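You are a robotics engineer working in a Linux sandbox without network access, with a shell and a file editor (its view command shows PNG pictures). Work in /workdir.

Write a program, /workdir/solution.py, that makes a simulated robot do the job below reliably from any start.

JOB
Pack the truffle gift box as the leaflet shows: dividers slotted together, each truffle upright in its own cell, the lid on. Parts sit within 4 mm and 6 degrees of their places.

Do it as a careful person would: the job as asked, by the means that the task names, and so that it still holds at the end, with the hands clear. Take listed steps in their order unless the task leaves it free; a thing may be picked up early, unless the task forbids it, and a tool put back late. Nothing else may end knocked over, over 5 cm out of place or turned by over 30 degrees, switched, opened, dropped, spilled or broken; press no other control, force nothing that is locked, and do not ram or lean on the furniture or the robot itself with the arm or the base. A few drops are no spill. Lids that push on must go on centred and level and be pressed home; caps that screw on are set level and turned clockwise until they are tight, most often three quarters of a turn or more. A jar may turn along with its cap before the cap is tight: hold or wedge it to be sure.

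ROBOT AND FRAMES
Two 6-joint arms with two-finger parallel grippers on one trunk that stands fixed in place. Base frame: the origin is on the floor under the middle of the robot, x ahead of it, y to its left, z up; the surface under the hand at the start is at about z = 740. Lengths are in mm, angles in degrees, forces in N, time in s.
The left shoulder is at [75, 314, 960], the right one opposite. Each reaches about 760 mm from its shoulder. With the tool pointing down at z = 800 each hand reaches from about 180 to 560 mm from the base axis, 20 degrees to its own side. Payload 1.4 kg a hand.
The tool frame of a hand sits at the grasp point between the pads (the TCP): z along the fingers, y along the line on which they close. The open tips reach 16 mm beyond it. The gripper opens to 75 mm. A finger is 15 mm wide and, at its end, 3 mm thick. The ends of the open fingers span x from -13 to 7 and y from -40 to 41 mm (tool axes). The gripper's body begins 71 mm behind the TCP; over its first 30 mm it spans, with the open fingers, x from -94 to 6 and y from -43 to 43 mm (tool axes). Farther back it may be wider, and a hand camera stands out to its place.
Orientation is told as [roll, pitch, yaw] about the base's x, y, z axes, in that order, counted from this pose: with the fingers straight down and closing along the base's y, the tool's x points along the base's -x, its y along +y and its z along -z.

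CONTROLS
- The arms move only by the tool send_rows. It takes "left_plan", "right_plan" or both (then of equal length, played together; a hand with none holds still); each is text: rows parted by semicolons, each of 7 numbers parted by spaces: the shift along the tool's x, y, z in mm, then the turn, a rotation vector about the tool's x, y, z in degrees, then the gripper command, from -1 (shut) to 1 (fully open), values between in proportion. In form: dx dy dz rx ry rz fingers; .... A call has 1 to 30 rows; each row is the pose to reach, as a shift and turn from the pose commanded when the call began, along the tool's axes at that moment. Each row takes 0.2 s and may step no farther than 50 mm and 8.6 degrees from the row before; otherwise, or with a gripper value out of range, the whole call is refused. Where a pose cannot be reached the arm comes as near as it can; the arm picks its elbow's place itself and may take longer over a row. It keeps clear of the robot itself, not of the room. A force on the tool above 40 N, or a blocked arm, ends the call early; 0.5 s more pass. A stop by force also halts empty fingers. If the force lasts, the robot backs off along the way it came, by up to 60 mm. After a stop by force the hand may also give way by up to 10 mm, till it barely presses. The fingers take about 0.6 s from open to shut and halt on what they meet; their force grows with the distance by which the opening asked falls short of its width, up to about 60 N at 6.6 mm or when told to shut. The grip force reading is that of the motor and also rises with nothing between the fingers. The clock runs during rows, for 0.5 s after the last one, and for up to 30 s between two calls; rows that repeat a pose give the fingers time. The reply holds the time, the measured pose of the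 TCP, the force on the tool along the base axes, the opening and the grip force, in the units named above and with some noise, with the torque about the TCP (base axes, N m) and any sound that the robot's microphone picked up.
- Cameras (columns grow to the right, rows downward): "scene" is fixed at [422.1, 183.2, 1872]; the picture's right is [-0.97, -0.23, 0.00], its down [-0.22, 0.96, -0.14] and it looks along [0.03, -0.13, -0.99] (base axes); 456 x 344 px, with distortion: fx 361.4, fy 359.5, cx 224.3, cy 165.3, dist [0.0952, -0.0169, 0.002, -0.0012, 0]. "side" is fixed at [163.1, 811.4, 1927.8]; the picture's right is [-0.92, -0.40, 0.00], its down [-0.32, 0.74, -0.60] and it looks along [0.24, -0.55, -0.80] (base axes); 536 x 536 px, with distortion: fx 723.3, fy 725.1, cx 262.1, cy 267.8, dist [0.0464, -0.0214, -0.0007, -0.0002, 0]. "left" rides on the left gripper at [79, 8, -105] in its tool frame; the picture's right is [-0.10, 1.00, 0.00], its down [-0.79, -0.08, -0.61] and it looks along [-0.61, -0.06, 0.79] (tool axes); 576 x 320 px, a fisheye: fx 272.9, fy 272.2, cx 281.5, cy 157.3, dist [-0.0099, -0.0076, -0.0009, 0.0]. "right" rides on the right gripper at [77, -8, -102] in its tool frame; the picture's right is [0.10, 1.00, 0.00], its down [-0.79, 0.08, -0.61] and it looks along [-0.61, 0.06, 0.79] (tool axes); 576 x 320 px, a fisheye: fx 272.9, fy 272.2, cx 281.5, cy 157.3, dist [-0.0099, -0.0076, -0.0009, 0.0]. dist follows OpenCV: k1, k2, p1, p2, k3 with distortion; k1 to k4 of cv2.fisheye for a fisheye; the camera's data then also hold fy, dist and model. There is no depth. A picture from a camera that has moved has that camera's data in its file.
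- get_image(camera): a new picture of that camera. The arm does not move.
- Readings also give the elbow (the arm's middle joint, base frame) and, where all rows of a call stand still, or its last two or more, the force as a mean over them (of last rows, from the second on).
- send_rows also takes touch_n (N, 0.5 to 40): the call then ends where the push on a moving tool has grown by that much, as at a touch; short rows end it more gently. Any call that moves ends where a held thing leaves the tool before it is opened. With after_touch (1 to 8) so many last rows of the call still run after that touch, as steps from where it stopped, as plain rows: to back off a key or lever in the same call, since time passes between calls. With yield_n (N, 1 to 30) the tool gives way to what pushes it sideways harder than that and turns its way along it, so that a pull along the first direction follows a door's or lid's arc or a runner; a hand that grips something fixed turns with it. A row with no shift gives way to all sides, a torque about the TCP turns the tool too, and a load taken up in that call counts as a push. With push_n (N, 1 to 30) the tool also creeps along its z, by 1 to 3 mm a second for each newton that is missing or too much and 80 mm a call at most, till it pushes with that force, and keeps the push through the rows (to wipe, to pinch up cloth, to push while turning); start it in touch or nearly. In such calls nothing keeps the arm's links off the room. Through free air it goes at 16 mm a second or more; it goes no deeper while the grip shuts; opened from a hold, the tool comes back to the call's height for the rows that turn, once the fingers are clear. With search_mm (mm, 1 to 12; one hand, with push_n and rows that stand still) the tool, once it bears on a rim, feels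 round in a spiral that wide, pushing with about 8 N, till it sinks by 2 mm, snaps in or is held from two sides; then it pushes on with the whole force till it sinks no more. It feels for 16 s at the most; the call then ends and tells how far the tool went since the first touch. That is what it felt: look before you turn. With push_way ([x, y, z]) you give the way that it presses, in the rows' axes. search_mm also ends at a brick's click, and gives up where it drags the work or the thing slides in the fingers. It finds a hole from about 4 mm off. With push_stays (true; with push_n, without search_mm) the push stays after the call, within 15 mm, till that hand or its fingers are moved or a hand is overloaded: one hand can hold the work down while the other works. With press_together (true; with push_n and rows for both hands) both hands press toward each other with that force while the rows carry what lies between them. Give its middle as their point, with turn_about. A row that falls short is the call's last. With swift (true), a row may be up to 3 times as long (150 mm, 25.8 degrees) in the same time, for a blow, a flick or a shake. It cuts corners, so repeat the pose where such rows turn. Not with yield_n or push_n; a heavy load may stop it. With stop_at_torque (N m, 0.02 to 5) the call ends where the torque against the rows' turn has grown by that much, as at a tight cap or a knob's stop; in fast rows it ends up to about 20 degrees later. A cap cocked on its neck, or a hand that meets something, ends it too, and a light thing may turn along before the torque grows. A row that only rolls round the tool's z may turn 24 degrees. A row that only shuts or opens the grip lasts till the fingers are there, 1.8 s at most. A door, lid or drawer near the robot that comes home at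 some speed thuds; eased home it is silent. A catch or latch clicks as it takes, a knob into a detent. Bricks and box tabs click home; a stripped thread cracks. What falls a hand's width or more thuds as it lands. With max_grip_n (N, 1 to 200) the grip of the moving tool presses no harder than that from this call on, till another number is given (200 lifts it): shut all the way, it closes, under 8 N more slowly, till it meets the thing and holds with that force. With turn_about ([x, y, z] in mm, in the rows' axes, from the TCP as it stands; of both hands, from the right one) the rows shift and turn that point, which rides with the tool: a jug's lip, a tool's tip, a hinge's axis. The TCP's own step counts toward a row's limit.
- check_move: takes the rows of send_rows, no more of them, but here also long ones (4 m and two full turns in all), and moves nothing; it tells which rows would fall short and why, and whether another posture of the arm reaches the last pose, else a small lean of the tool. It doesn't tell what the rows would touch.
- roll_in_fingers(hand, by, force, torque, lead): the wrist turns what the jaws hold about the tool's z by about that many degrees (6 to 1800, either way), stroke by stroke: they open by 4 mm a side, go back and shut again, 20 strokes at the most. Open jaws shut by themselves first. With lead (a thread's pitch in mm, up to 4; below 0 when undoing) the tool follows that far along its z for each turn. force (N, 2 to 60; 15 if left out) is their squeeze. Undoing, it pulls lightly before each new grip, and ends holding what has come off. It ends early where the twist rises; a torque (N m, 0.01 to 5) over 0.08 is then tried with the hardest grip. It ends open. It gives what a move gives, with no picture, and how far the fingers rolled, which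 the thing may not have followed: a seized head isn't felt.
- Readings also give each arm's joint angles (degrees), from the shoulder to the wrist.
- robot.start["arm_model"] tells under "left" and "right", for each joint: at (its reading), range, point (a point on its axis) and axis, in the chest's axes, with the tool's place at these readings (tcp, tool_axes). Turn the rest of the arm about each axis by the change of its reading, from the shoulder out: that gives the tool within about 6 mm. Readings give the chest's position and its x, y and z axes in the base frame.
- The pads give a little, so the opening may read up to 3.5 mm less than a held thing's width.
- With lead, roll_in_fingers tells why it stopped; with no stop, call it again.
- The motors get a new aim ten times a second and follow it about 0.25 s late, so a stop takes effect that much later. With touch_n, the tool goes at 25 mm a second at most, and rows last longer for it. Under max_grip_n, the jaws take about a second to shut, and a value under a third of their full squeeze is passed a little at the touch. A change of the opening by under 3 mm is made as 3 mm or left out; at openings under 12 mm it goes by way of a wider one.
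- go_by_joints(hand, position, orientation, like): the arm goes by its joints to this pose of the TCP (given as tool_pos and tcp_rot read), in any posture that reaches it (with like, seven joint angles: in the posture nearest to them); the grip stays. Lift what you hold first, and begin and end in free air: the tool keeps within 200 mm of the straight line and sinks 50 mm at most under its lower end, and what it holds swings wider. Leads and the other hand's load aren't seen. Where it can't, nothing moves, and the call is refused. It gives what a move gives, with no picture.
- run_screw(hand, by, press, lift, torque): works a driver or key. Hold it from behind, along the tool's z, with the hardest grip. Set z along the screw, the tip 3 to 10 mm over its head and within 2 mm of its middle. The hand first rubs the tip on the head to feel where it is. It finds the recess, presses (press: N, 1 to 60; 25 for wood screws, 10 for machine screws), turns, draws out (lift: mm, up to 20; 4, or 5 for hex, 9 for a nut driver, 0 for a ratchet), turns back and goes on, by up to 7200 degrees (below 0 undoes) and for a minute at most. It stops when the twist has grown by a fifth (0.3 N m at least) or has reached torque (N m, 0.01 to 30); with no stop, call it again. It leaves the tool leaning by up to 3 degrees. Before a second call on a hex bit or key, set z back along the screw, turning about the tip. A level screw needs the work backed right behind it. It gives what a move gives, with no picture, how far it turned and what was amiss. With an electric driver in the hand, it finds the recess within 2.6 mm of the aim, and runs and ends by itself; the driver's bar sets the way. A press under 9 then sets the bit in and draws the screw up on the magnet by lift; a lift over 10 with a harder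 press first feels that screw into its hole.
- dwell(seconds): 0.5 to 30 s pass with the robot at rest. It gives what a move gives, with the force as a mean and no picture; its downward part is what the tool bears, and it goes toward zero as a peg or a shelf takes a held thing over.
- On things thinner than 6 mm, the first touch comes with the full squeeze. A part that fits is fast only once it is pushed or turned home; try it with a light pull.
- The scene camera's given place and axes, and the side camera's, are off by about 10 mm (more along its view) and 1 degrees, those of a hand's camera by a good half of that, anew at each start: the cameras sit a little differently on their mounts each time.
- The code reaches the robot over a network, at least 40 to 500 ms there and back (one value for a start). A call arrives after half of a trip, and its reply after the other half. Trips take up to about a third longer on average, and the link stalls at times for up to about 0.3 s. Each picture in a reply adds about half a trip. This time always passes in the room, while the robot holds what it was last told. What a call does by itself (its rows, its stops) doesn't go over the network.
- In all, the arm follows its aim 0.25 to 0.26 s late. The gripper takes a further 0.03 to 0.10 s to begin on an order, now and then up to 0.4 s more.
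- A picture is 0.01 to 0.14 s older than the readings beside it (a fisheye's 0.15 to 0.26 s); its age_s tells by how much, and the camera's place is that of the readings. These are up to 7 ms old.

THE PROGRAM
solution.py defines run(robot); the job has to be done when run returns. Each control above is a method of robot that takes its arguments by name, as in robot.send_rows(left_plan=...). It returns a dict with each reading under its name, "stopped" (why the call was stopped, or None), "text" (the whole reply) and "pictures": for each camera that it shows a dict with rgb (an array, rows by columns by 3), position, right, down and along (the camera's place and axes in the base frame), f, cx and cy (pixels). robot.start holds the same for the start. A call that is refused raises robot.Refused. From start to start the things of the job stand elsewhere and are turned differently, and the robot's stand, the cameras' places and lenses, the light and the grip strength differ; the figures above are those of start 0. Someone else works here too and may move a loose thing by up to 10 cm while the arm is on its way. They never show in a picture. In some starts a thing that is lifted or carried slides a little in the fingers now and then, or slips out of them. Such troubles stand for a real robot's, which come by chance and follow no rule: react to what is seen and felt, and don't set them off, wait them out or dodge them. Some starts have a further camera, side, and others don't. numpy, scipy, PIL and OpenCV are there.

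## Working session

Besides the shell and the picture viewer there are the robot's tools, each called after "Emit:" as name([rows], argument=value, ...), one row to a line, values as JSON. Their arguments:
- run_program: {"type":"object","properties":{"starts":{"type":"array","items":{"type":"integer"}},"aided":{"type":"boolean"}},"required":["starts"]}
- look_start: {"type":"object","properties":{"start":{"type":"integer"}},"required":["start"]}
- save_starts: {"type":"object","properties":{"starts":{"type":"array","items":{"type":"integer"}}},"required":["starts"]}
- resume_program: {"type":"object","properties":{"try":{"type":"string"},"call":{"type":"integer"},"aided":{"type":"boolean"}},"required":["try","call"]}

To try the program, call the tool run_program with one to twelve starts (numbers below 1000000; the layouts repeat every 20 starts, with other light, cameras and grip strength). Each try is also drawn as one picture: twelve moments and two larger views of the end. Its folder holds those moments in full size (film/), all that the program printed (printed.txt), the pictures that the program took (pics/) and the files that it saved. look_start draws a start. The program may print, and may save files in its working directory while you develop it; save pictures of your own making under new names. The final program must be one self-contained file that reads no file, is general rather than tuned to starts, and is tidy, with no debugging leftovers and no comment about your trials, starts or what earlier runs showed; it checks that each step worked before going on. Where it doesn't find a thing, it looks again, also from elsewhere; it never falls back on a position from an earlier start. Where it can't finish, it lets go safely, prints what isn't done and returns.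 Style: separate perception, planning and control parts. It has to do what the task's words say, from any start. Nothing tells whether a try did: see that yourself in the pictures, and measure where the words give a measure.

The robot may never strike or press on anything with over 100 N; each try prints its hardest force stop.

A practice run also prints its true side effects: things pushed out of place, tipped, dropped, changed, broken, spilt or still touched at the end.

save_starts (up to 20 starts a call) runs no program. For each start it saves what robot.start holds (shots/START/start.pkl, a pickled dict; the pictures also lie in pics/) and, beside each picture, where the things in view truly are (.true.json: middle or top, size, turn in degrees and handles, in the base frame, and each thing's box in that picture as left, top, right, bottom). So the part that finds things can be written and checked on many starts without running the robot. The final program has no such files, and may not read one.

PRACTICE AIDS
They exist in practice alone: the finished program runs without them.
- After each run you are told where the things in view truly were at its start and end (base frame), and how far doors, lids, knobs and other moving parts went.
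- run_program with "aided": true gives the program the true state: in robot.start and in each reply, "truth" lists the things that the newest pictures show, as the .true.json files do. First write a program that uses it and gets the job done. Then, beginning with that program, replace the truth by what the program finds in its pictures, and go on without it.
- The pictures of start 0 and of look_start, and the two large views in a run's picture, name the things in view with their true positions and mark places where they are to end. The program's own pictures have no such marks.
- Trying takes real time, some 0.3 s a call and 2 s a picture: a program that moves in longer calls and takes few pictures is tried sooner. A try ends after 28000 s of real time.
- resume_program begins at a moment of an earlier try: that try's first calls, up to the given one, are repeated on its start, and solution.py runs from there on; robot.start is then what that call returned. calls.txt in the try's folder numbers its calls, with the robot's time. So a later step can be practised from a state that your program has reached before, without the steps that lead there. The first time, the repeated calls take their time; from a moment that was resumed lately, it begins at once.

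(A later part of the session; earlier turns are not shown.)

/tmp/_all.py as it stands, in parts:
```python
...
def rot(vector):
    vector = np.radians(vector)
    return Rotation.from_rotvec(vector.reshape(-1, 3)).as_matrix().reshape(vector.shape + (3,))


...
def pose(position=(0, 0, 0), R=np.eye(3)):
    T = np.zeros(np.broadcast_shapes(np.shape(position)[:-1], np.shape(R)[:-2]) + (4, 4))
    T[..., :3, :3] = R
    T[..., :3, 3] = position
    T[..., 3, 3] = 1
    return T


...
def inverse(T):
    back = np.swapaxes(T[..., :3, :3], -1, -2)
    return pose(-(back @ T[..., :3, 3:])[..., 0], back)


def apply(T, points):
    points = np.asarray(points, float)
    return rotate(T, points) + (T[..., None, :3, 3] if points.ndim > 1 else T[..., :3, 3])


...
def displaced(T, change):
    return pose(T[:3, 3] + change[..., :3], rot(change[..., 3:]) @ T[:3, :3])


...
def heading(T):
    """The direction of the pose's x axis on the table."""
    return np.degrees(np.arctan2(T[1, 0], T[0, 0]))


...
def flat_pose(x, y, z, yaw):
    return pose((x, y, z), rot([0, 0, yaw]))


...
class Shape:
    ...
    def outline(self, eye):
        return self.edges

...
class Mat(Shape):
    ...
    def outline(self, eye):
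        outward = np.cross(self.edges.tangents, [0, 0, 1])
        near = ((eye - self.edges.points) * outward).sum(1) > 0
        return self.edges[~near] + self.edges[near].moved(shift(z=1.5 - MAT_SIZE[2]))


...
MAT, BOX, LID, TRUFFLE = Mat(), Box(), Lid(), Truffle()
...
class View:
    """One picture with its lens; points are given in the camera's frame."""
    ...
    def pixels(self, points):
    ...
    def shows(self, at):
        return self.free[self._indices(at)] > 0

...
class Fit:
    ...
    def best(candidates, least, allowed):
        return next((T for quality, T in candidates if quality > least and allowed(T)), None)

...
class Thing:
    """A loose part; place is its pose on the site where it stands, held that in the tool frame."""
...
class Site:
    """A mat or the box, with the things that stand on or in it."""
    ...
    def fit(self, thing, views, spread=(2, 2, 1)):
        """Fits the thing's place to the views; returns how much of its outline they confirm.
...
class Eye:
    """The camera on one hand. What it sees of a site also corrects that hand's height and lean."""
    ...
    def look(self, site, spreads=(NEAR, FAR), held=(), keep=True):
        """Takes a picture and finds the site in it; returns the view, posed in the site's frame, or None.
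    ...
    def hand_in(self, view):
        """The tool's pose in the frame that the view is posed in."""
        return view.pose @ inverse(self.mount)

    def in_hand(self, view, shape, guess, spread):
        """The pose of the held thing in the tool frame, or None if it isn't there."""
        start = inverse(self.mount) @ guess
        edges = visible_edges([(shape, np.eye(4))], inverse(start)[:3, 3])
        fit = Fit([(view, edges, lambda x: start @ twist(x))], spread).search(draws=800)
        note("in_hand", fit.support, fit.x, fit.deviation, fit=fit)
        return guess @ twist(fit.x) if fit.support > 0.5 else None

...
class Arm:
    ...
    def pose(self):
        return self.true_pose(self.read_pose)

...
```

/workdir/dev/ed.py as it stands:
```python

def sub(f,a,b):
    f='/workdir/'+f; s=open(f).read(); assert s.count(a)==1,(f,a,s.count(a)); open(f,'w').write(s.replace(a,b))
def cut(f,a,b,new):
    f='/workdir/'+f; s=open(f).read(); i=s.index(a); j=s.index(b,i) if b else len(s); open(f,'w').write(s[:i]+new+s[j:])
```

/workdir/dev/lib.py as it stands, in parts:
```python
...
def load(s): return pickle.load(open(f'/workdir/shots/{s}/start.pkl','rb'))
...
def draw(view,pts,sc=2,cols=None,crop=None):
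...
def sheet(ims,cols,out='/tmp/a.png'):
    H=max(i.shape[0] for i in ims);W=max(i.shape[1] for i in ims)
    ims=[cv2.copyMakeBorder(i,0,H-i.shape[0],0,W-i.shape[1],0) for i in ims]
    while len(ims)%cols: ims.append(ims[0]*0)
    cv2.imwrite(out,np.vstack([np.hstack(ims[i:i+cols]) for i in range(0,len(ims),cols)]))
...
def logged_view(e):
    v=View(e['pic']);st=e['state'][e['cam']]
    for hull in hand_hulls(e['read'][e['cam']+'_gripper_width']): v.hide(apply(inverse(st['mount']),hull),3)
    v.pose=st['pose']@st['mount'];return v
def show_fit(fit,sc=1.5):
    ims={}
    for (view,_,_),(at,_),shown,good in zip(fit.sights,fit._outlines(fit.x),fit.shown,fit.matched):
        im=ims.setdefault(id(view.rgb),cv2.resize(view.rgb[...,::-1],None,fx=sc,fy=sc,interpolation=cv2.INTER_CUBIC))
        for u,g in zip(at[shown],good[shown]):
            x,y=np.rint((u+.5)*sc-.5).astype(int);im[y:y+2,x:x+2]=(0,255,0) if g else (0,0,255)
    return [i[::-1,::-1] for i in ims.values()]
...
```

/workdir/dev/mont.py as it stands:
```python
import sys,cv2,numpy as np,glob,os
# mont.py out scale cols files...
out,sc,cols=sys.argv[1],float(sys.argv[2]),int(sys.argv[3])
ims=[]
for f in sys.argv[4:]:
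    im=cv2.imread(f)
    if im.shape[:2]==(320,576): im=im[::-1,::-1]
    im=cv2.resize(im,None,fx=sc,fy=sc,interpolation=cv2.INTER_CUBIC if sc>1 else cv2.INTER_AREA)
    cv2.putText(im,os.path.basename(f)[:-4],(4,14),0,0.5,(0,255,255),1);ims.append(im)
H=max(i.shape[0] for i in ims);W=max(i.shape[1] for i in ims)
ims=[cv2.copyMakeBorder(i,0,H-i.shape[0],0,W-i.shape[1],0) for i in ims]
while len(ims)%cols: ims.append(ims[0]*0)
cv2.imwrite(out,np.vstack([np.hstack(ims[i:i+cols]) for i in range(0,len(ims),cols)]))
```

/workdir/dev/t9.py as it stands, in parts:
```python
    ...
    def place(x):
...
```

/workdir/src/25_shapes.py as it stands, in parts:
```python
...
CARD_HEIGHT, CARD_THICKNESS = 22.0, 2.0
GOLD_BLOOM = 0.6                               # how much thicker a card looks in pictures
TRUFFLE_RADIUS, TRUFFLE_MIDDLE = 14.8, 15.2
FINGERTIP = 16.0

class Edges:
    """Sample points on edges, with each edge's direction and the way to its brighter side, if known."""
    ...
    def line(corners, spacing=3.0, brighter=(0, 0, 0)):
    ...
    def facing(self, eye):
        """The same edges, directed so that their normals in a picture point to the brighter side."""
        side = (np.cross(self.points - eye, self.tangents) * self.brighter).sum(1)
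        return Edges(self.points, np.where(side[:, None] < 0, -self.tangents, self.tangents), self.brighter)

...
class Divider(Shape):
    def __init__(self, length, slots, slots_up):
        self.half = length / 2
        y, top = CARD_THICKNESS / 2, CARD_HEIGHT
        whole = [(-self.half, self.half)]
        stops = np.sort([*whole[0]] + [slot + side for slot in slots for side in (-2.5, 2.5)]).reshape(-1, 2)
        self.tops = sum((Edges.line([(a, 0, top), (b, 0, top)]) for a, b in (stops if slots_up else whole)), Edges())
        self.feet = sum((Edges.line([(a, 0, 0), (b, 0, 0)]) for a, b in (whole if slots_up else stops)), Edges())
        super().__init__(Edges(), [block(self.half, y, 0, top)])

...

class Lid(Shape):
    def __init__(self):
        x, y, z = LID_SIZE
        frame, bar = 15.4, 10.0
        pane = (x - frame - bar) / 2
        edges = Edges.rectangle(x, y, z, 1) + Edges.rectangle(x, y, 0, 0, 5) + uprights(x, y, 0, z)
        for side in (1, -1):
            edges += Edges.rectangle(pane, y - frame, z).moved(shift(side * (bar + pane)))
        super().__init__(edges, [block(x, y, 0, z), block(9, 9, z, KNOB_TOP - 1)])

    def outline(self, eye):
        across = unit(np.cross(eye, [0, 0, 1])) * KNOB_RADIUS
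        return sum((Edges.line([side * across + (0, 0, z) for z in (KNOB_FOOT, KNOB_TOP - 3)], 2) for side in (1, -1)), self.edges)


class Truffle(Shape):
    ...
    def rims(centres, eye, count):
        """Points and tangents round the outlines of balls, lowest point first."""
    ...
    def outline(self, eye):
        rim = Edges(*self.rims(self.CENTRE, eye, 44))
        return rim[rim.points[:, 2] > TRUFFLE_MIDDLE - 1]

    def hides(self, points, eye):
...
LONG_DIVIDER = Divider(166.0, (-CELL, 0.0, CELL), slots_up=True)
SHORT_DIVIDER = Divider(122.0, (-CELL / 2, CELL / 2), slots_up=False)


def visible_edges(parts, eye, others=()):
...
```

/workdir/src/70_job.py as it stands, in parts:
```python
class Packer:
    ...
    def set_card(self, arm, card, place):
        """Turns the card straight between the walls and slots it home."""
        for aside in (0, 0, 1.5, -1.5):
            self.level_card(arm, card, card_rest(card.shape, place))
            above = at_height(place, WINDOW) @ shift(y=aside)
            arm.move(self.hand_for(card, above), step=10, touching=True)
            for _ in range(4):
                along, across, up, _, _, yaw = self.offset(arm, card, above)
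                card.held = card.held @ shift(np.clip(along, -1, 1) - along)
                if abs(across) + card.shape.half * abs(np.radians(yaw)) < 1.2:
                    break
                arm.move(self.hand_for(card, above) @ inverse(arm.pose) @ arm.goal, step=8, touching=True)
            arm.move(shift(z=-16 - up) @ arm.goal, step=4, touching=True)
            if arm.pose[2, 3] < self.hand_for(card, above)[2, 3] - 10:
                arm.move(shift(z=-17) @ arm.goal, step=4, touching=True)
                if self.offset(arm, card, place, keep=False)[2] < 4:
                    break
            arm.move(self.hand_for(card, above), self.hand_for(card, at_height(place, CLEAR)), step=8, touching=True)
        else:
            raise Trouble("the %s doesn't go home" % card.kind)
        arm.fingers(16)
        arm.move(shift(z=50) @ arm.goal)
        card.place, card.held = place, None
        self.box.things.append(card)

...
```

View /tmp/a.png

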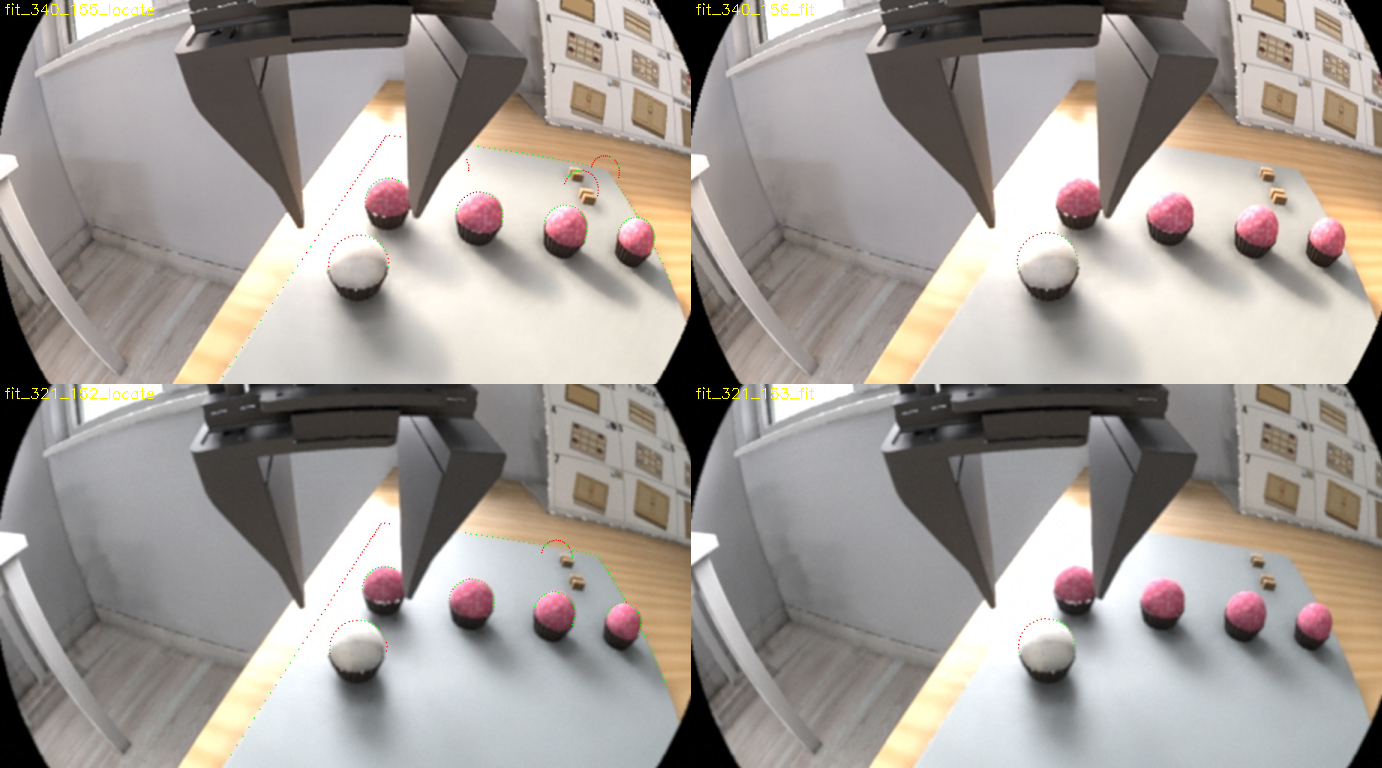

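```bash
cd /workdir; cat > dev/t18.py <<'EOF'
exec(open('dev/lib.py').read())
def site_of(L):
    s=Site(globals()[L['shape']],L['pose']); s.things=[Thing(k,globals()[n],T) for k,n,T in L['things']]; return s
ims=[]
def ring(r,z): a=np.radians(np.arange(0,360,12)); return np.stack([r*np.cos(a),r*np.sin(a),0*a+z],1)
log=pickle.load(open('runs/022_start13/log.pkl','rb'))
es=[e for e in log if e['n']>190 and 'look' in e and e['look']['shape']=='MAT']
for e in es[4:5]+es[-5:-4]+es[-3:-2]:
    L=e['look'];mat=site_of(L);v=logged_view(e);v.pose=L['result']
    ts=[t for t in mat.things if v.shows(v.pixels(apply(inverse(v.pose),t.place[:3,3]+(0,0,10))))]
    for t in sorted(ts,key=lambda t:np.linalg.norm(t.place[:3,3]-v.pose[:3,3]))[:4]:
        s=mat.fit(t,[v]);T=inverse(v.pose)@t.place
        c=v.pixels(apply(T,(0,0,14)))
        im=draw(v,[apply(T,ring(11,0)),apply(T,ring(14.5,13)),apply(T,TRUFFLE.outline(inverse(T)[:3,3]).points)],4)
        x,y=int((576-c[0])*4),int((320-c[1])*4); ims.append(im[max(0,y-150):y+150,max(0,x-150):x+150])
sheet(ims,4)
EOF
python dev/t18.py; python - <<'EOF'
import json
print([t for t in json.load(open('/workdir/shots/0/pics/000_scene.true.json' if False else __import__('glob').glob('/workdir/shots/0/pics/*scene*true.json')[0])) if 'truffle' in t['name']][0])
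EOF
```

```text
Traceback (most recent call last):
  File "<stdin>", line 2, in <module>
TypeError: string indices must be integers, not 'str'
```

View /tmp/a.png

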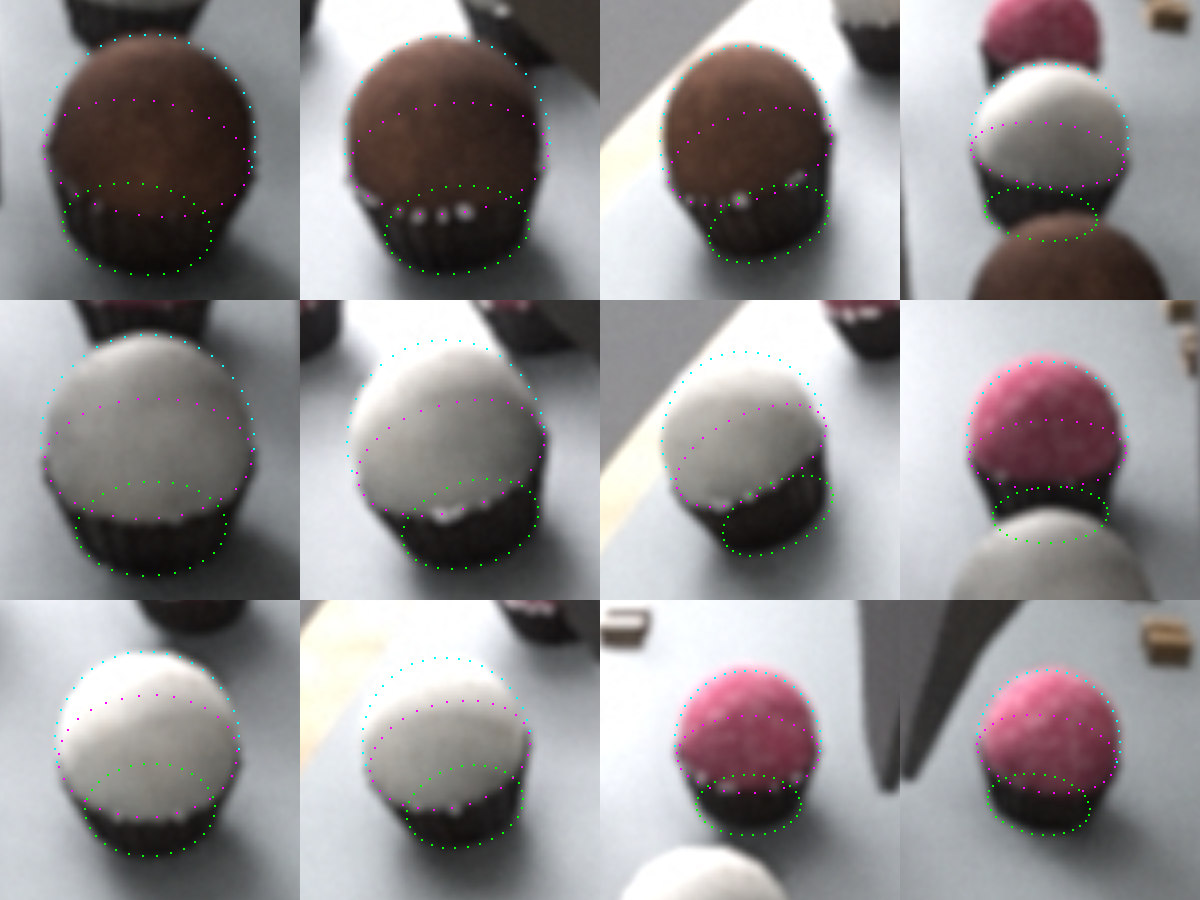

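```bash
cd /workdir; cat > /tmp/p.py <<'EOF'
exec(open('dev/ed.py').read())
sub('src/25_shapes.py','''        rim = Edges(*self.rims(self.CENTRE, eye, 44))
        return rim[rim.points[:, 2] > TRUFFLE_MIDDLE - 1]
''','''        ball = Edges(*self.rims(self.CENTRE, eye, 44))
        edges = ball[ball.points[:, 2] > TRUFFLE_MIDDLE - 1]
        flare = (CUP_RIM - CUP_FOOT) / CUP_HEIGHT
        steepness = (CUP_FOOT + flare * eye[2]) / max(np.hypot(*eye[:2]), 1e-6)
        if steepness > 0.8:
            return edges
        angles = np.arctan2(eye[1], eye[0]) + np.linspace(-1, 1, 11) * np.arccos(steepness)
        outward = np.stack([np.cos(angles), np.sin(angles), 0 * angles], 1)
        along = np.cross([0, 0, 1], outward)
        foot, rim = CUP_FOOT * outward, CUP_RIM * outward + (0, 0, CUP_HEIGHT)
        edges += Edges(foot, along, outward) + Edges(rim, along, (0, 0, 1))[1:-1]
        return sum((Edges.line([foot[k], rim[k]], 2.5, outward[k]) for k in (0, -1)), edges)
''')
sub('src/25_shapes.py','FINGERTIP =','CUP_FOOT, CUP_RIM, CUP_HEIGHT = 11.0, 14.5, 13.0\nFINGERTIP =')
EOF
python /tmp/p.py; cat >> dev/lib.py <<'EOF'
def site_of(L):
    s=Site(globals()[L['shape']],L['pose']); s.things=[Thing(k,globals()[n],T) for k,n,T in L['things']]; return s
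EOF
cat dev/t16.py; awk '$1>=221 && $1<=231 || $1>=311 && $1<=319' runs/022_start13/notes.txt | cut -c1-150
```

```text
exec(open('dev/lib.py').read())
def survey_views(run,hand):
    log=pickle.load(open(f'runs/{run}/log.pkl','rb'));views=[]
    for e in log:
        l=e.get('look')
        if l and l['shape']=='MAT' and not l['things'] and e['cam']==hand and l['result'] is not None:
            v=logged_view(e);v.pose=l['result'];views.append(v)
            if len(views)==3: break
    return views
if __name__=='__main__':
  ims=[]
  for r in('017_start8','017_start13'):
    for v in survey_views(r,'left'):
        ims.append(cv2.resize(v.golden.image.astype(np.uint8)[::-1,::-1][60:260,130:450],None,fx=1.6,fy=1.6))
  sheet(ims,3)
 221  502 locate left Box 0.49 [ 2.17 -2.33  0.41 -2.27  0.81  0.27]
 221  502 in_hand 0.92 [-0.9  -0.08 -0.64  0.   -0.    0.  ] [1.46 0.27 0.78 0.01 0.01 0.01]
 222  505 move left [369.98 -48.55 798.16] [-1.07 -0.46  0.86  0.17  0.11 -0.24] [-0.2 -0.5  1.7] 27.60 None
 223  506 move left [369.89 -47.66 796.44] [-1.17  0.44 -0.84  0.09 -0.09 -0.07] [ 2.3 -2.9 -0.5] 27.60 None
 224  508 locate left Box 0.53 [ 0.65 -0.3   0.35 -0.94 -0.04 -0.06]
 224  508 offset [-1.28  0.3  22.28  0.04 -0.15 -0.41] [(410, 19, 759, -88, 0)] [(371, -42, 780, -93, 1)]
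 225  510 move left [371.8  -48.47 797.2 ] [ 0.09 -0.76 -0.08 -0.14 -0.16  0.01] [ 0.  -0.5  0.6] 27.60 None
 226  512 move left [371.89 -48.38 787.23] [ 0.19 -0.66  8.92 -0.24  0.04 -0.03] [-2.9  1.7 18.3] 27.60 None
 227  513 move left [370.49 -48.36 782.75] [-1.21 -0.66  4.42  0.03  0.35 -0.02] [-6.4  6.5 28.2] 27.60 None
 228  515 locate left Box 0.55 [ 0.38  2.21 -0.3   6.17 -0.49 -0.49]
 228  515 offset [ 1.63 -1.09 15.83 -0.44 -0.22  0.21] [(411, 18, 759, -88, 0)] [(374, -43, 774, -93, 0)]
 229  521 move left [372.29 -51.16 790.83] [ 1.19 -3.13 10.31 -0.71 -0.25 -0.2 ] [-1.2 -0.3  2.1] 32.50 None
 230  524 move left [370.7  -46.78 811.32] [ -0.41   1.27 -14.19   0.21  -0.02   0.17] [ 0.3 -0.1 -2.2] 32.50 None
 231  525 locate left Box 0.55 [-5.02  3.49 -0.59 -3.76  0.35  0.38]
 231  525 fit carob 0.39 [ 1.44  0.09 -0.    0.  ]
 231  525 placed [0. 0. 0. 0. 0. 0.] [(411, 18, 759, -88, 0)] [(374, -44, 760, -93, 0)]
 231  525 checkpoint 07 call 231
 311  697 locate left Box 0.73 [ 3.07 -3.26  0.37 -5.11  0.52  0.98]
 311  697 in_hand 0.91 [-0.54 -0.08 -0.72  0.   -0.    0.  ] [1.71 0.26 0.95 0.01 0.01 0.01]
 312  699 move left [367.07  31.75 800.07] [0.86 0.61 1.22 0.02 0.07 0.07] [ 0.1 -0.9  0.2] 26.20 None
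 313  700 move left [366.37  31.76 798.88] [0.16 0.61 0.02 0.11 0.18 0.11] [0.3 0.  1.8] 26.20 None
 314  702 locate left Box 0.74 [-0.3  -0.05 -0.15  0.38  0.15  0.1 ]
 314  702 offset [ 0.35  0.94 24.72  0.27  0.19  0.18] [(411, 19, 759, -88, 0)] [(365, 39, 787, -102, 1)]
 315  704 move left [366.97  30.27 780.14] [ 0.65 -0.72  0.29 -0.02 -0.03  0.15] [0.4 0.  0.8] 26.20 None
 316  705 locate left Box 0.69 [-0.38  0.48 -0.21  0.32  0.11 -0.18]
 316  705 offset [ 1.22 -0.16  5.57  0.09 -0.28  0.34] [(411, 19, 759, -88, 0)] [(366, 39, 767, -102, 1)]
 317  707 move left [366.87  30.27 780.04] [ 0.22 -0.36  0.05 -0.01 -0.02  0.07] [-1.3  0.1  2. ] 32.50 None
 318  709 move left [366.17  31.96 821.14] [-0.48  1.34 -3.85 -0.01 -0.02  0.07] [ 0.5 -0.9 -2.3] 32.50 None
 319  710 locate left Box 0.70 [-0.73  0.42 -0.09 -0.68  0.04  0.08]
 319  710 fit coconut 1.00 [-2.39  0.5   0.    0.  ]
 319  710 placed [-2.39  0.5   0.    0.    0.    0.  ] [(411, 19, 759, -88, 0)] [(366, 39, 760, -102, 0)]
 319  710 checkpoint 12 call 319
```

```bash
cd /workdir; python dev/mont.py /tmp/a.png 0.7 2 runs/022_start13/fit_221_*locate.jpg runs/022_start13/fit_224_*locate.jpg runs/022_start13/fit_204_*locate.jpg runs/022_start8/fit_269_*locate.jpg; grep -h "locate left Box" runs/022_start*/notes.txt | awk '$1>200{printf "%s:%s ",$1,$6}'
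```

```text
204:0.63 206:0.63 210:0.64 213:0.66 221:0.49 224:0.53 228:0.55 231:0.55 241:0.65 243:0.67 245:0.65 248:0.65 256:0.55 258:0.60 263:0.54 266:0.69 274:0.77 276:0.81 279:0.82 282:0.78 292:0.65 295:0.66 300:0.68 303:0.62 311:0.73 314:0.74 316:0.69 319:0.70 214:0.72 217:0.67 223:0.65 226:0.69 234:0.66 237:0.69 240:0.62 243:0.72 251:0.59 254:0.67 258:0.65 261:0.67 269:0.70 272:0.67 278:0.65 281:0.66 291:0.74 293:0.77 296:0.78 299:0.75 307:0.61 310:0.60 316:0.66 319:0.64 331:0.81 333:0.79 335:0.80 338:0.76 
```

View /tmp/a.png

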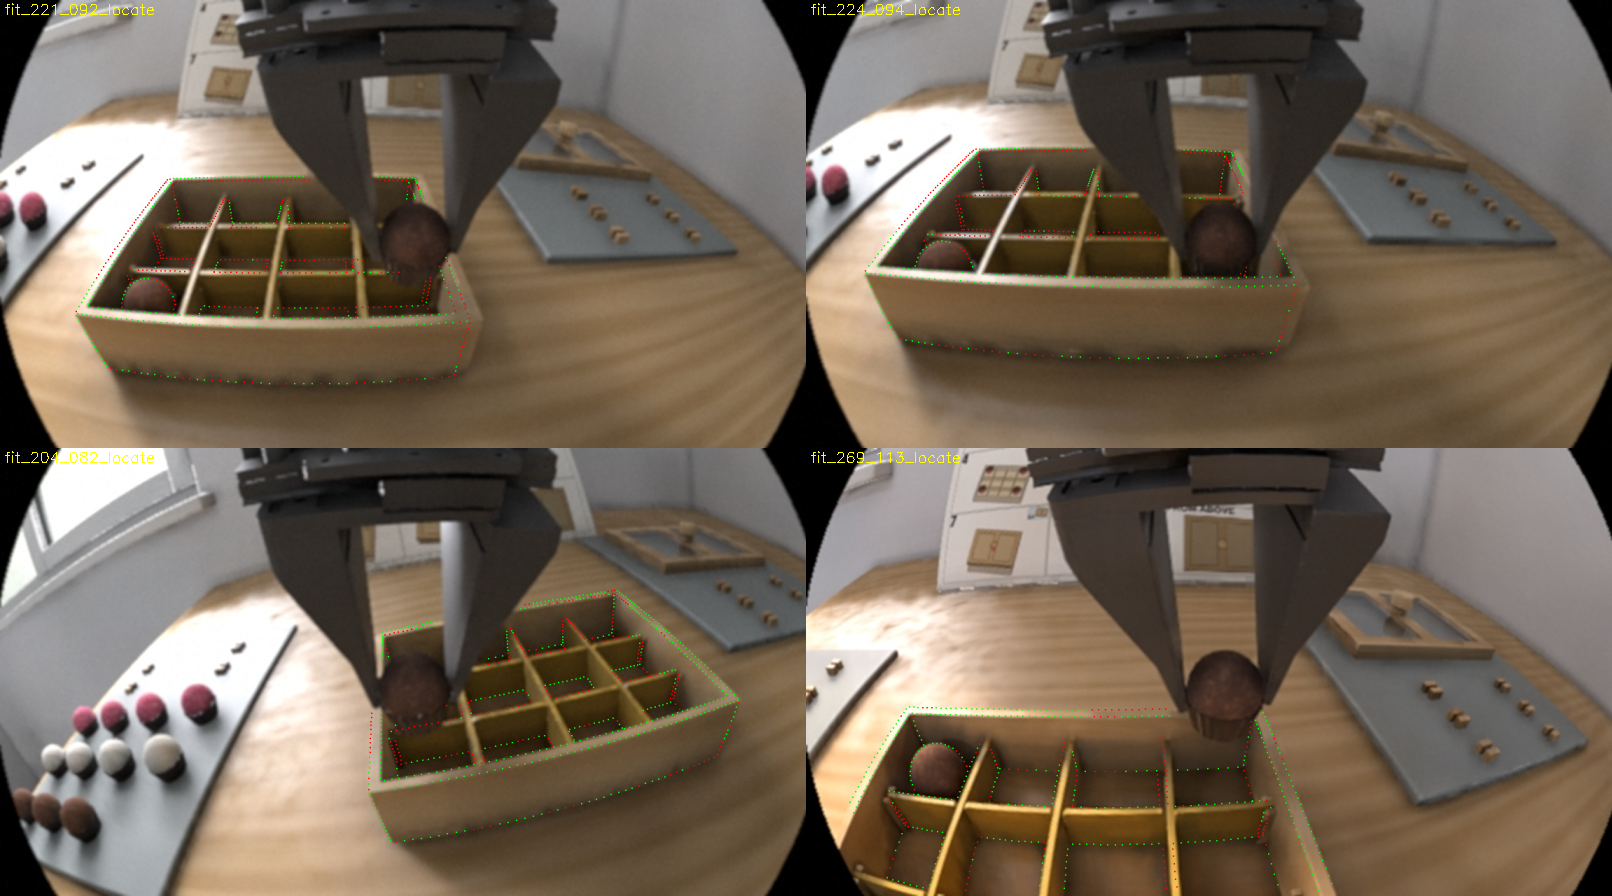

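```bash
cd /workdir; cat > /tmp/p.py <<'EOF'
exec(open('dev/ed.py').read())
sub('src/25_shapes.py','''class Lid(Shape):''','''class Seated(Shape):
    """A divider in the box, where its bright top shows best."""

    def __init__(self, divider):
        y = (CARD_THICKNESS + GOLD_BLOOM) / 2
        lines = [Edges.line([(a, side * y, CARD_HEIGHT), (b, side * y, CARD_HEIGHT)], 3, (0, -side, 0))
                 for a, b in divider.stretches for side in (1, -1)]
        super().__init__(sum(lines, Edges()), divider.blocks)


class Lid(Shape):''')
sub('src/25_shapes.py','''        stops = np.sort([*whole[0]] + [slot + side for slot in slots for side in (-2.5, 2.5)]).reshape(-1, 2)
''','''        self.stretches = stops = np.sort([*whole[0]] + [slot + side for slot in slots for side in (-2.5, 2.5)]).reshape(-1, 2)
''')
sub('src/25_shapes.py','''slots_up=False)
''','''slots_up=False)
LONG_SEATED, SHORT_SEATED = Seated(LONG_DIVIDER), Seated(SHORT_DIVIDER)
''')
sub('src/70_job.py','''        card.place, card.held = place, None
        self.box.things.append(card)''','''        self.box.things.append(Thing(card.kind, LONG_SEATED if card.shape is LONG_DIVIDER else SHORT_SEATED, place))''')
EOF
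python /tmp/p.py; cat >> dev/lib.py <<'EOF'
class StubArm:
    def __init__(s,e): s.hand=e['cam']; s.pose=e['state'][s.hand]['pose']; s.opening=e['read'][s.hand+'_gripper_width']
    def correct(s,c): s.pose=displaced(s.pose,c)
def stub_eye(e):
    eye=Eye.__new__(Eye); eye.arm=StubArm(e); eye.mount=e['state'][e['cam']]['mount']; eye.picture=lambda:View(e['pic']); return eye
def held_of(L): return [(globals()[n],T) for n,T in L['held']]
EOF
cat > dev/t19.py <<'EOF'
exec(open('dev/lib.py').read())
last={}
def note(tag,*a,fit=None): last['fit']=fit
for mode in sys.argv[1].split(','):
  errs=[];ims=[];sup=[]
  for r in sys.argv[2:]:
    for e in pickle.load(open(f'runs/{r}/log.pkl','rb')):
        L=e.get('look')
        if not L or L['shape']!='BOX' or not L['held'] or L['held'][0][0]!='TRUFFLE': continue
        box=site_of(L);eye=stub_eye(e)
        if mode!='gold':
            new=[Thing(t.kind,LONG_SEATED if t.shape is LONG_DIVIDER else SHORT_SEATED,t.place) for t in box.things if isinstance(t.shape,Divider)]
            box.things=[t for t in box.things if mode=='both' or not isinstance(t.shape,Divider)]+new
        v=eye.look(box,held=held_of(L));f=last['fit']
        if v is None: print('none',r,e['n']);continue
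        c=apply(eye.hand_in(v)@L['held'][0][1],Truffle.CENTRE)
        b=[t for t in e['truth'] if 'box' in t['name']][0]
        ds=[t for t in e['truth'] if 'div' in t['name']]
        B=facing(flat_pose(*b['centre'][:2],740,b['yaw']),heading(box.pose))
        ts=[apply(inverse(B),t['centre']) for t in e['truth'] if 'truffle' in t['name']]
        d=min((c-t for t in ts),key=np.linalg.norm)
        if np.linalg.norm(d)>12: continue
        errs.append(d);sup.append(f.support)
        if np.hypot(*d[:2])>2.2 or abs(d[2])>2.5: print(mode,r,e['n'],d,round(f.support,2)); ims.append(show_fit(f,1.2)[0])
  errs=np.array(errs);print(mode,len(errs),errs.mean(0),errs.std(0),np.percentile(sup,(0,10,50)))
if ims: sheet(ims[:6],2)
EOF
python dev/t19.py gold,both,tops 022_start8 022_start13
```

```text
gold 022_start8 217 [ 2.98 -0.26  0.52] 0.68
gold 022_start8 223 [ 3.82 -0.01 -0.22] 0.65
gold 022_start8 240 [-3.57  2.08  1.63] 0.62
gold 022_start8 251 [ 2.44 -0.24  0.65] 0.59
gold 022_start8 307 [0.23 3.67 0.83] 0.6
gold 022_start8 310 [ 0.73  2.36 -0.37] 0.6
gold 022_start8 316 [-0.53  2.96 -0.15] 0.66
gold 022_start13 221 [-3.21  1.55  4.07] 0.49
gold 022_start13 224 [-3.1   2.21  2.47] 0.54
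gold 022_start13 311 [ 0.14 -4.66 -1.33] 0.72
gold 022_start13 314 [ 0.27 -3.66 -2.06] 0.73
gold 022_start13 316 [-0.74 -3.41 -1.22] 0.69
gold 42 [-0.07 -0.16 -0.19] [1.34 1.62 1.17] [0.49 0.59 0.66]
both 022_start8 240 [0.29 4.15 2.77] 0.64
both 022_start8 310 [-0.23  2.66 -0.46] 0.55
both 022_start8 316 [-0.79  2.19 -0.67] 0.59
both 022_start13 311 [-0.29 -4.49 -1.13] 0.72
both 022_start13 314 [ 0.16 -3.59 -2.01] 0.72
both 022_start13 316 [-0.6  -3.6  -1.35] 0.7
both 42 [-0.07 -0.45 -0.36] [0.54 1.55 0.94] [0.51 0.59 0.68]
tops 022_start8 310 [-0.28  2.63 -0.48] 0.59
tops 022_start8 316 [-2.67  0.99 -1.71] 0.64
tops 022_start13 311 [-0.34 -4.47 -1.09] 0.8
tops 022_start13 314 [ 0.14 -3.58 -1.98] 0.79
tops 022_start13 316 [-0.52 -3.78 -1.4 ] 0.74
tops 42 [-0.17 -0.61 -0.44] [0.65 1.34 0.79] [0.59 0.66 0.79]
```

```bash
cd /workdir; cat > dev/t20.py <<'EOF'
exec(open('dev/lib.py').read())
last={}
def note(tag,*a,fit=None): last['fit']=fit
res={};ims=[]
for r in sys.argv[1:]:
    for e in pickle.load(open(f'runs/{r}/log.pkl','rb')):
        L=e.get('look')
        if not L or L['shape']!='BOX' or not L['held'] or L['held'][0][0]!='TRUFFLE': continue
        box=site_of(L);eye=stub_eye(e)
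        box.things=[t if not isinstance(t.shape,Divider) else Thing(t.kind,LONG_SEATED if t.shape is LONG_DIVIDER else SHORT_SEATED,t.place) for t in box.things]
        v=eye.look(box,held=held_of(L));H=L['held'][0][1]
        b=[t for t in e['truth'] if 'box' in t['name']][0]
        B=facing(flat_pose(*b['centre'][:2],740,b['yaw']),heading(box.pose))
        c=apply(eye.hand_in(v)@H,Truffle.CENTRE)
        t=min((t for t in e['truth'] if 'truffle' in t['name']),key=lambda t:np.linalg.norm(apply(inverse(B),t['centre'])-c));tc=apply(inverse(B),t['centre'])
        if np.linalg.norm(tc-c)>12 or tc[2]<38: continue
        R=rot([0,0,-heading(eye.hand_in(v))+180]);out=[R@(c-tc)]
        for sp in ((2,.3,2,.01,.01,.01),(8,.5,8,.01,.01,.01)):
            h=eye.in_hand(v,TRUFFLE,H,sp); out.append(R@(apply(eye.hand_in(v)@(H if h is None else h),Truffle.CENTRE)-tc))
        print(r[4:],e['n'],t['name'][:5],*[np.round(o,1) for o in out],round(last['fit'].support,2),apply(H,Truffle.CENTRE).round(1));res.setdefault(0,[]).append(np.concatenate(out))
        ims.append(show_fit(last['fit'],2.5)[0][250:550,570:870])
print(np.mean(res[0],0),np.std(res[0],0));sheet(ims[::3],5)
EOF
python dev/t20.py 022_start8 022_start13
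```

```text
start8 214 carob [ 1.4 -0.6  0.8] [ 2.4 -0.5 -0.9] [ 3.4 -0.2 -1.6] 0.68 [-1.   0.  14.3]
start8 217 carob [ 0.8  0.  -0.1] [ 0.8  0.  -0.1] [ 2.3 -0.1 -0.6] 0.51 [-0.1 -0.  15. ]
start8 234 carob [0.2 1.4 0.4] [-0.1  1.1  0.5] [0.2 0.9 0.4] 0.72 [ 0.6  0.  13.8]
start8 237 carob [ 0.1  0.5 -0.4] [ 0.1  0.5 -0.4] [ 0.1  0.5 -0.4] 0.5 [ 1.2 -0.2 13.4]
start8 251 carob [ 1.3 -0.3 -1. ] [ 2.5 -0.1 -1.4] [ 3.   0.  -1.7] 0.97 [-0.8  0.  14.1]
start8 254 carob [ 1.5  0.1 -1.1] [ 1.8  0.1 -1.2] [ 3.4  0.3 -2.1] 0.67 [-1.   0.  14.1]
start8 269 carob [-0.8 -0.1  0.1] [-0.4 -0.4  0.1] [ 0.  -0.6 -0.2] 0.89 [ 0.6  0.  12.6]
start8 272 carob [ 0.3 -0.8 -0.5] [ 0.7 -0.9 -0.6] [ 1.5 -1.3 -1.1] 0.71 [ 0.9 -0.1 12.5]
start8 291 cocon [ 0.7 -0.  -0.3] [ 0.6 -0.1 -0.5] [ 0.8 -0.2 -0.7] 0.76 [-0.3 -0.  14.7]
start8 293 cocon [ 0.4 -0.3 -0.7] [ 0.8 -0.3 -0.8] [ 0.9 -0.3 -0.9] 0.55 [-0.1 -0.  14.9]
start8 307 cocon [ 0.5 -1.3  0.7] [ 0.2 -1.3  0.3] [ 0.2 -1.3  0.3] 0.89 [-0.4  0.  13.4]
start8 310 cocon [ 0.3 -2.6 -0.5] [ 0.3 -2.7 -0.5] [ 0.5 -2.8 -0.6] 0.76 [-0.1  0.  14. ]
start8 331 cocon [ 1.7 -0.1 -0.6] [ 1.3 -0.1 -0.6] [ 1.3 -0.2 -0.5] 1.0 [ 0.2 -0.  13.4]
start8 333 cocon [ 1.5 -0.3 -0.3] [ 1.5 -0.3 -0.4] [ 1.6 -0.4 -0.5] 0.53 [ 0.3 -0.1 13.4]
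start13 204 carob [-0.3 -1.   1.1] [-0.1 -0.9  0.5] [ 0.3 -0.7  0.1] 0.73 [-0.1  0.  13.9]
start13 206 carob [-1.3 -0.   0.8] [-1.3 -0.   0.8] [-1.3 -0.   0.8] 0.39 [ 0.4  0.  14.1]
start13 221 carob [1.6 0.5 0.7] [0.8 0.3 0.1] [ 1.   0.1 -0. ] 0.74 [-1.3  0.  13.9]
start13 224 carob [0.5 0.1 0.1] [0.5 0.1 0.1] [0.5 0.1 0.1] 0.41 [-0.2 -0.  14.2]
start13 241 carob [ 1.5  0.1 -1.7] [ 3.   0.3 -2.6] [ 3.9  0.5 -3.3] 0.94 [-1.2  0.  14.1]
start13 243 carob [ 1.1 -0.  -1.2] [ 2.3  0.1 -1.7] [ 3.5  0.3 -2.5] 0.76 [-1.  -0.  14.3]
start13 256 carob [-0.6  0.7 -1.1] [ 0.9  0.6 -0.9] [ 2.   0.2 -1.5] 0.83 [-0.2  0.  14.2]
start13 258 carob [ 0.3  0.2 -0.6] [ 0.3  0.2 -0.5] [ 0.5  0.1 -0.6] 0.54 [-0.7 -0.1 13.6]
start13 274 cocon [-0.8 -0.6  0. ] [ 0.3 -0.7  0.1] [ 0.8 -0.8 -0.4] 0.7 [ 1.4 -0.  14. ]
start13 276 cocon [-0.4 -0.4  0.3] [-0.4 -0.4  0.3] [-0.4 -0.4  0.3] 0.43 [ 1.1 -0.1 13.7]
start13 292 cocon [ 0.1 -0.1 -0.7] [ 1.1 -0.2 -0.4] [ 1.4 -0.3 -0.7] 0.95 [ 1.5  0.  13.1]
start13 295 cocon [ 0.6  0.8 -0.2] [ 0.6  0.8 -0.2] [ 0.6  0.8 -0.2] 0.49 [ 1.   0.  12.9]
start13 311 cocon [ 4.5 -0.3 -1.1] [ 1.9 -0.4 -1. ] [ 0.6 -0.3 -0. ] 0.78 [-1.   0.  15.2]
start13 314 cocon [ 3.6  0.1 -2. ] [ 2.8  0.1 -2.1] [ 2.2  0.1 -1.8] 0.59 [-0.2 -0.1 15.7]
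[ 0.73 -0.15 -0.32  0.9  -0.19 -0.51  1.24 -0.21 -0.71] [1.21 0.72 0.76 1.04 0.7  0.79 1.28 0.72 0.93]
```

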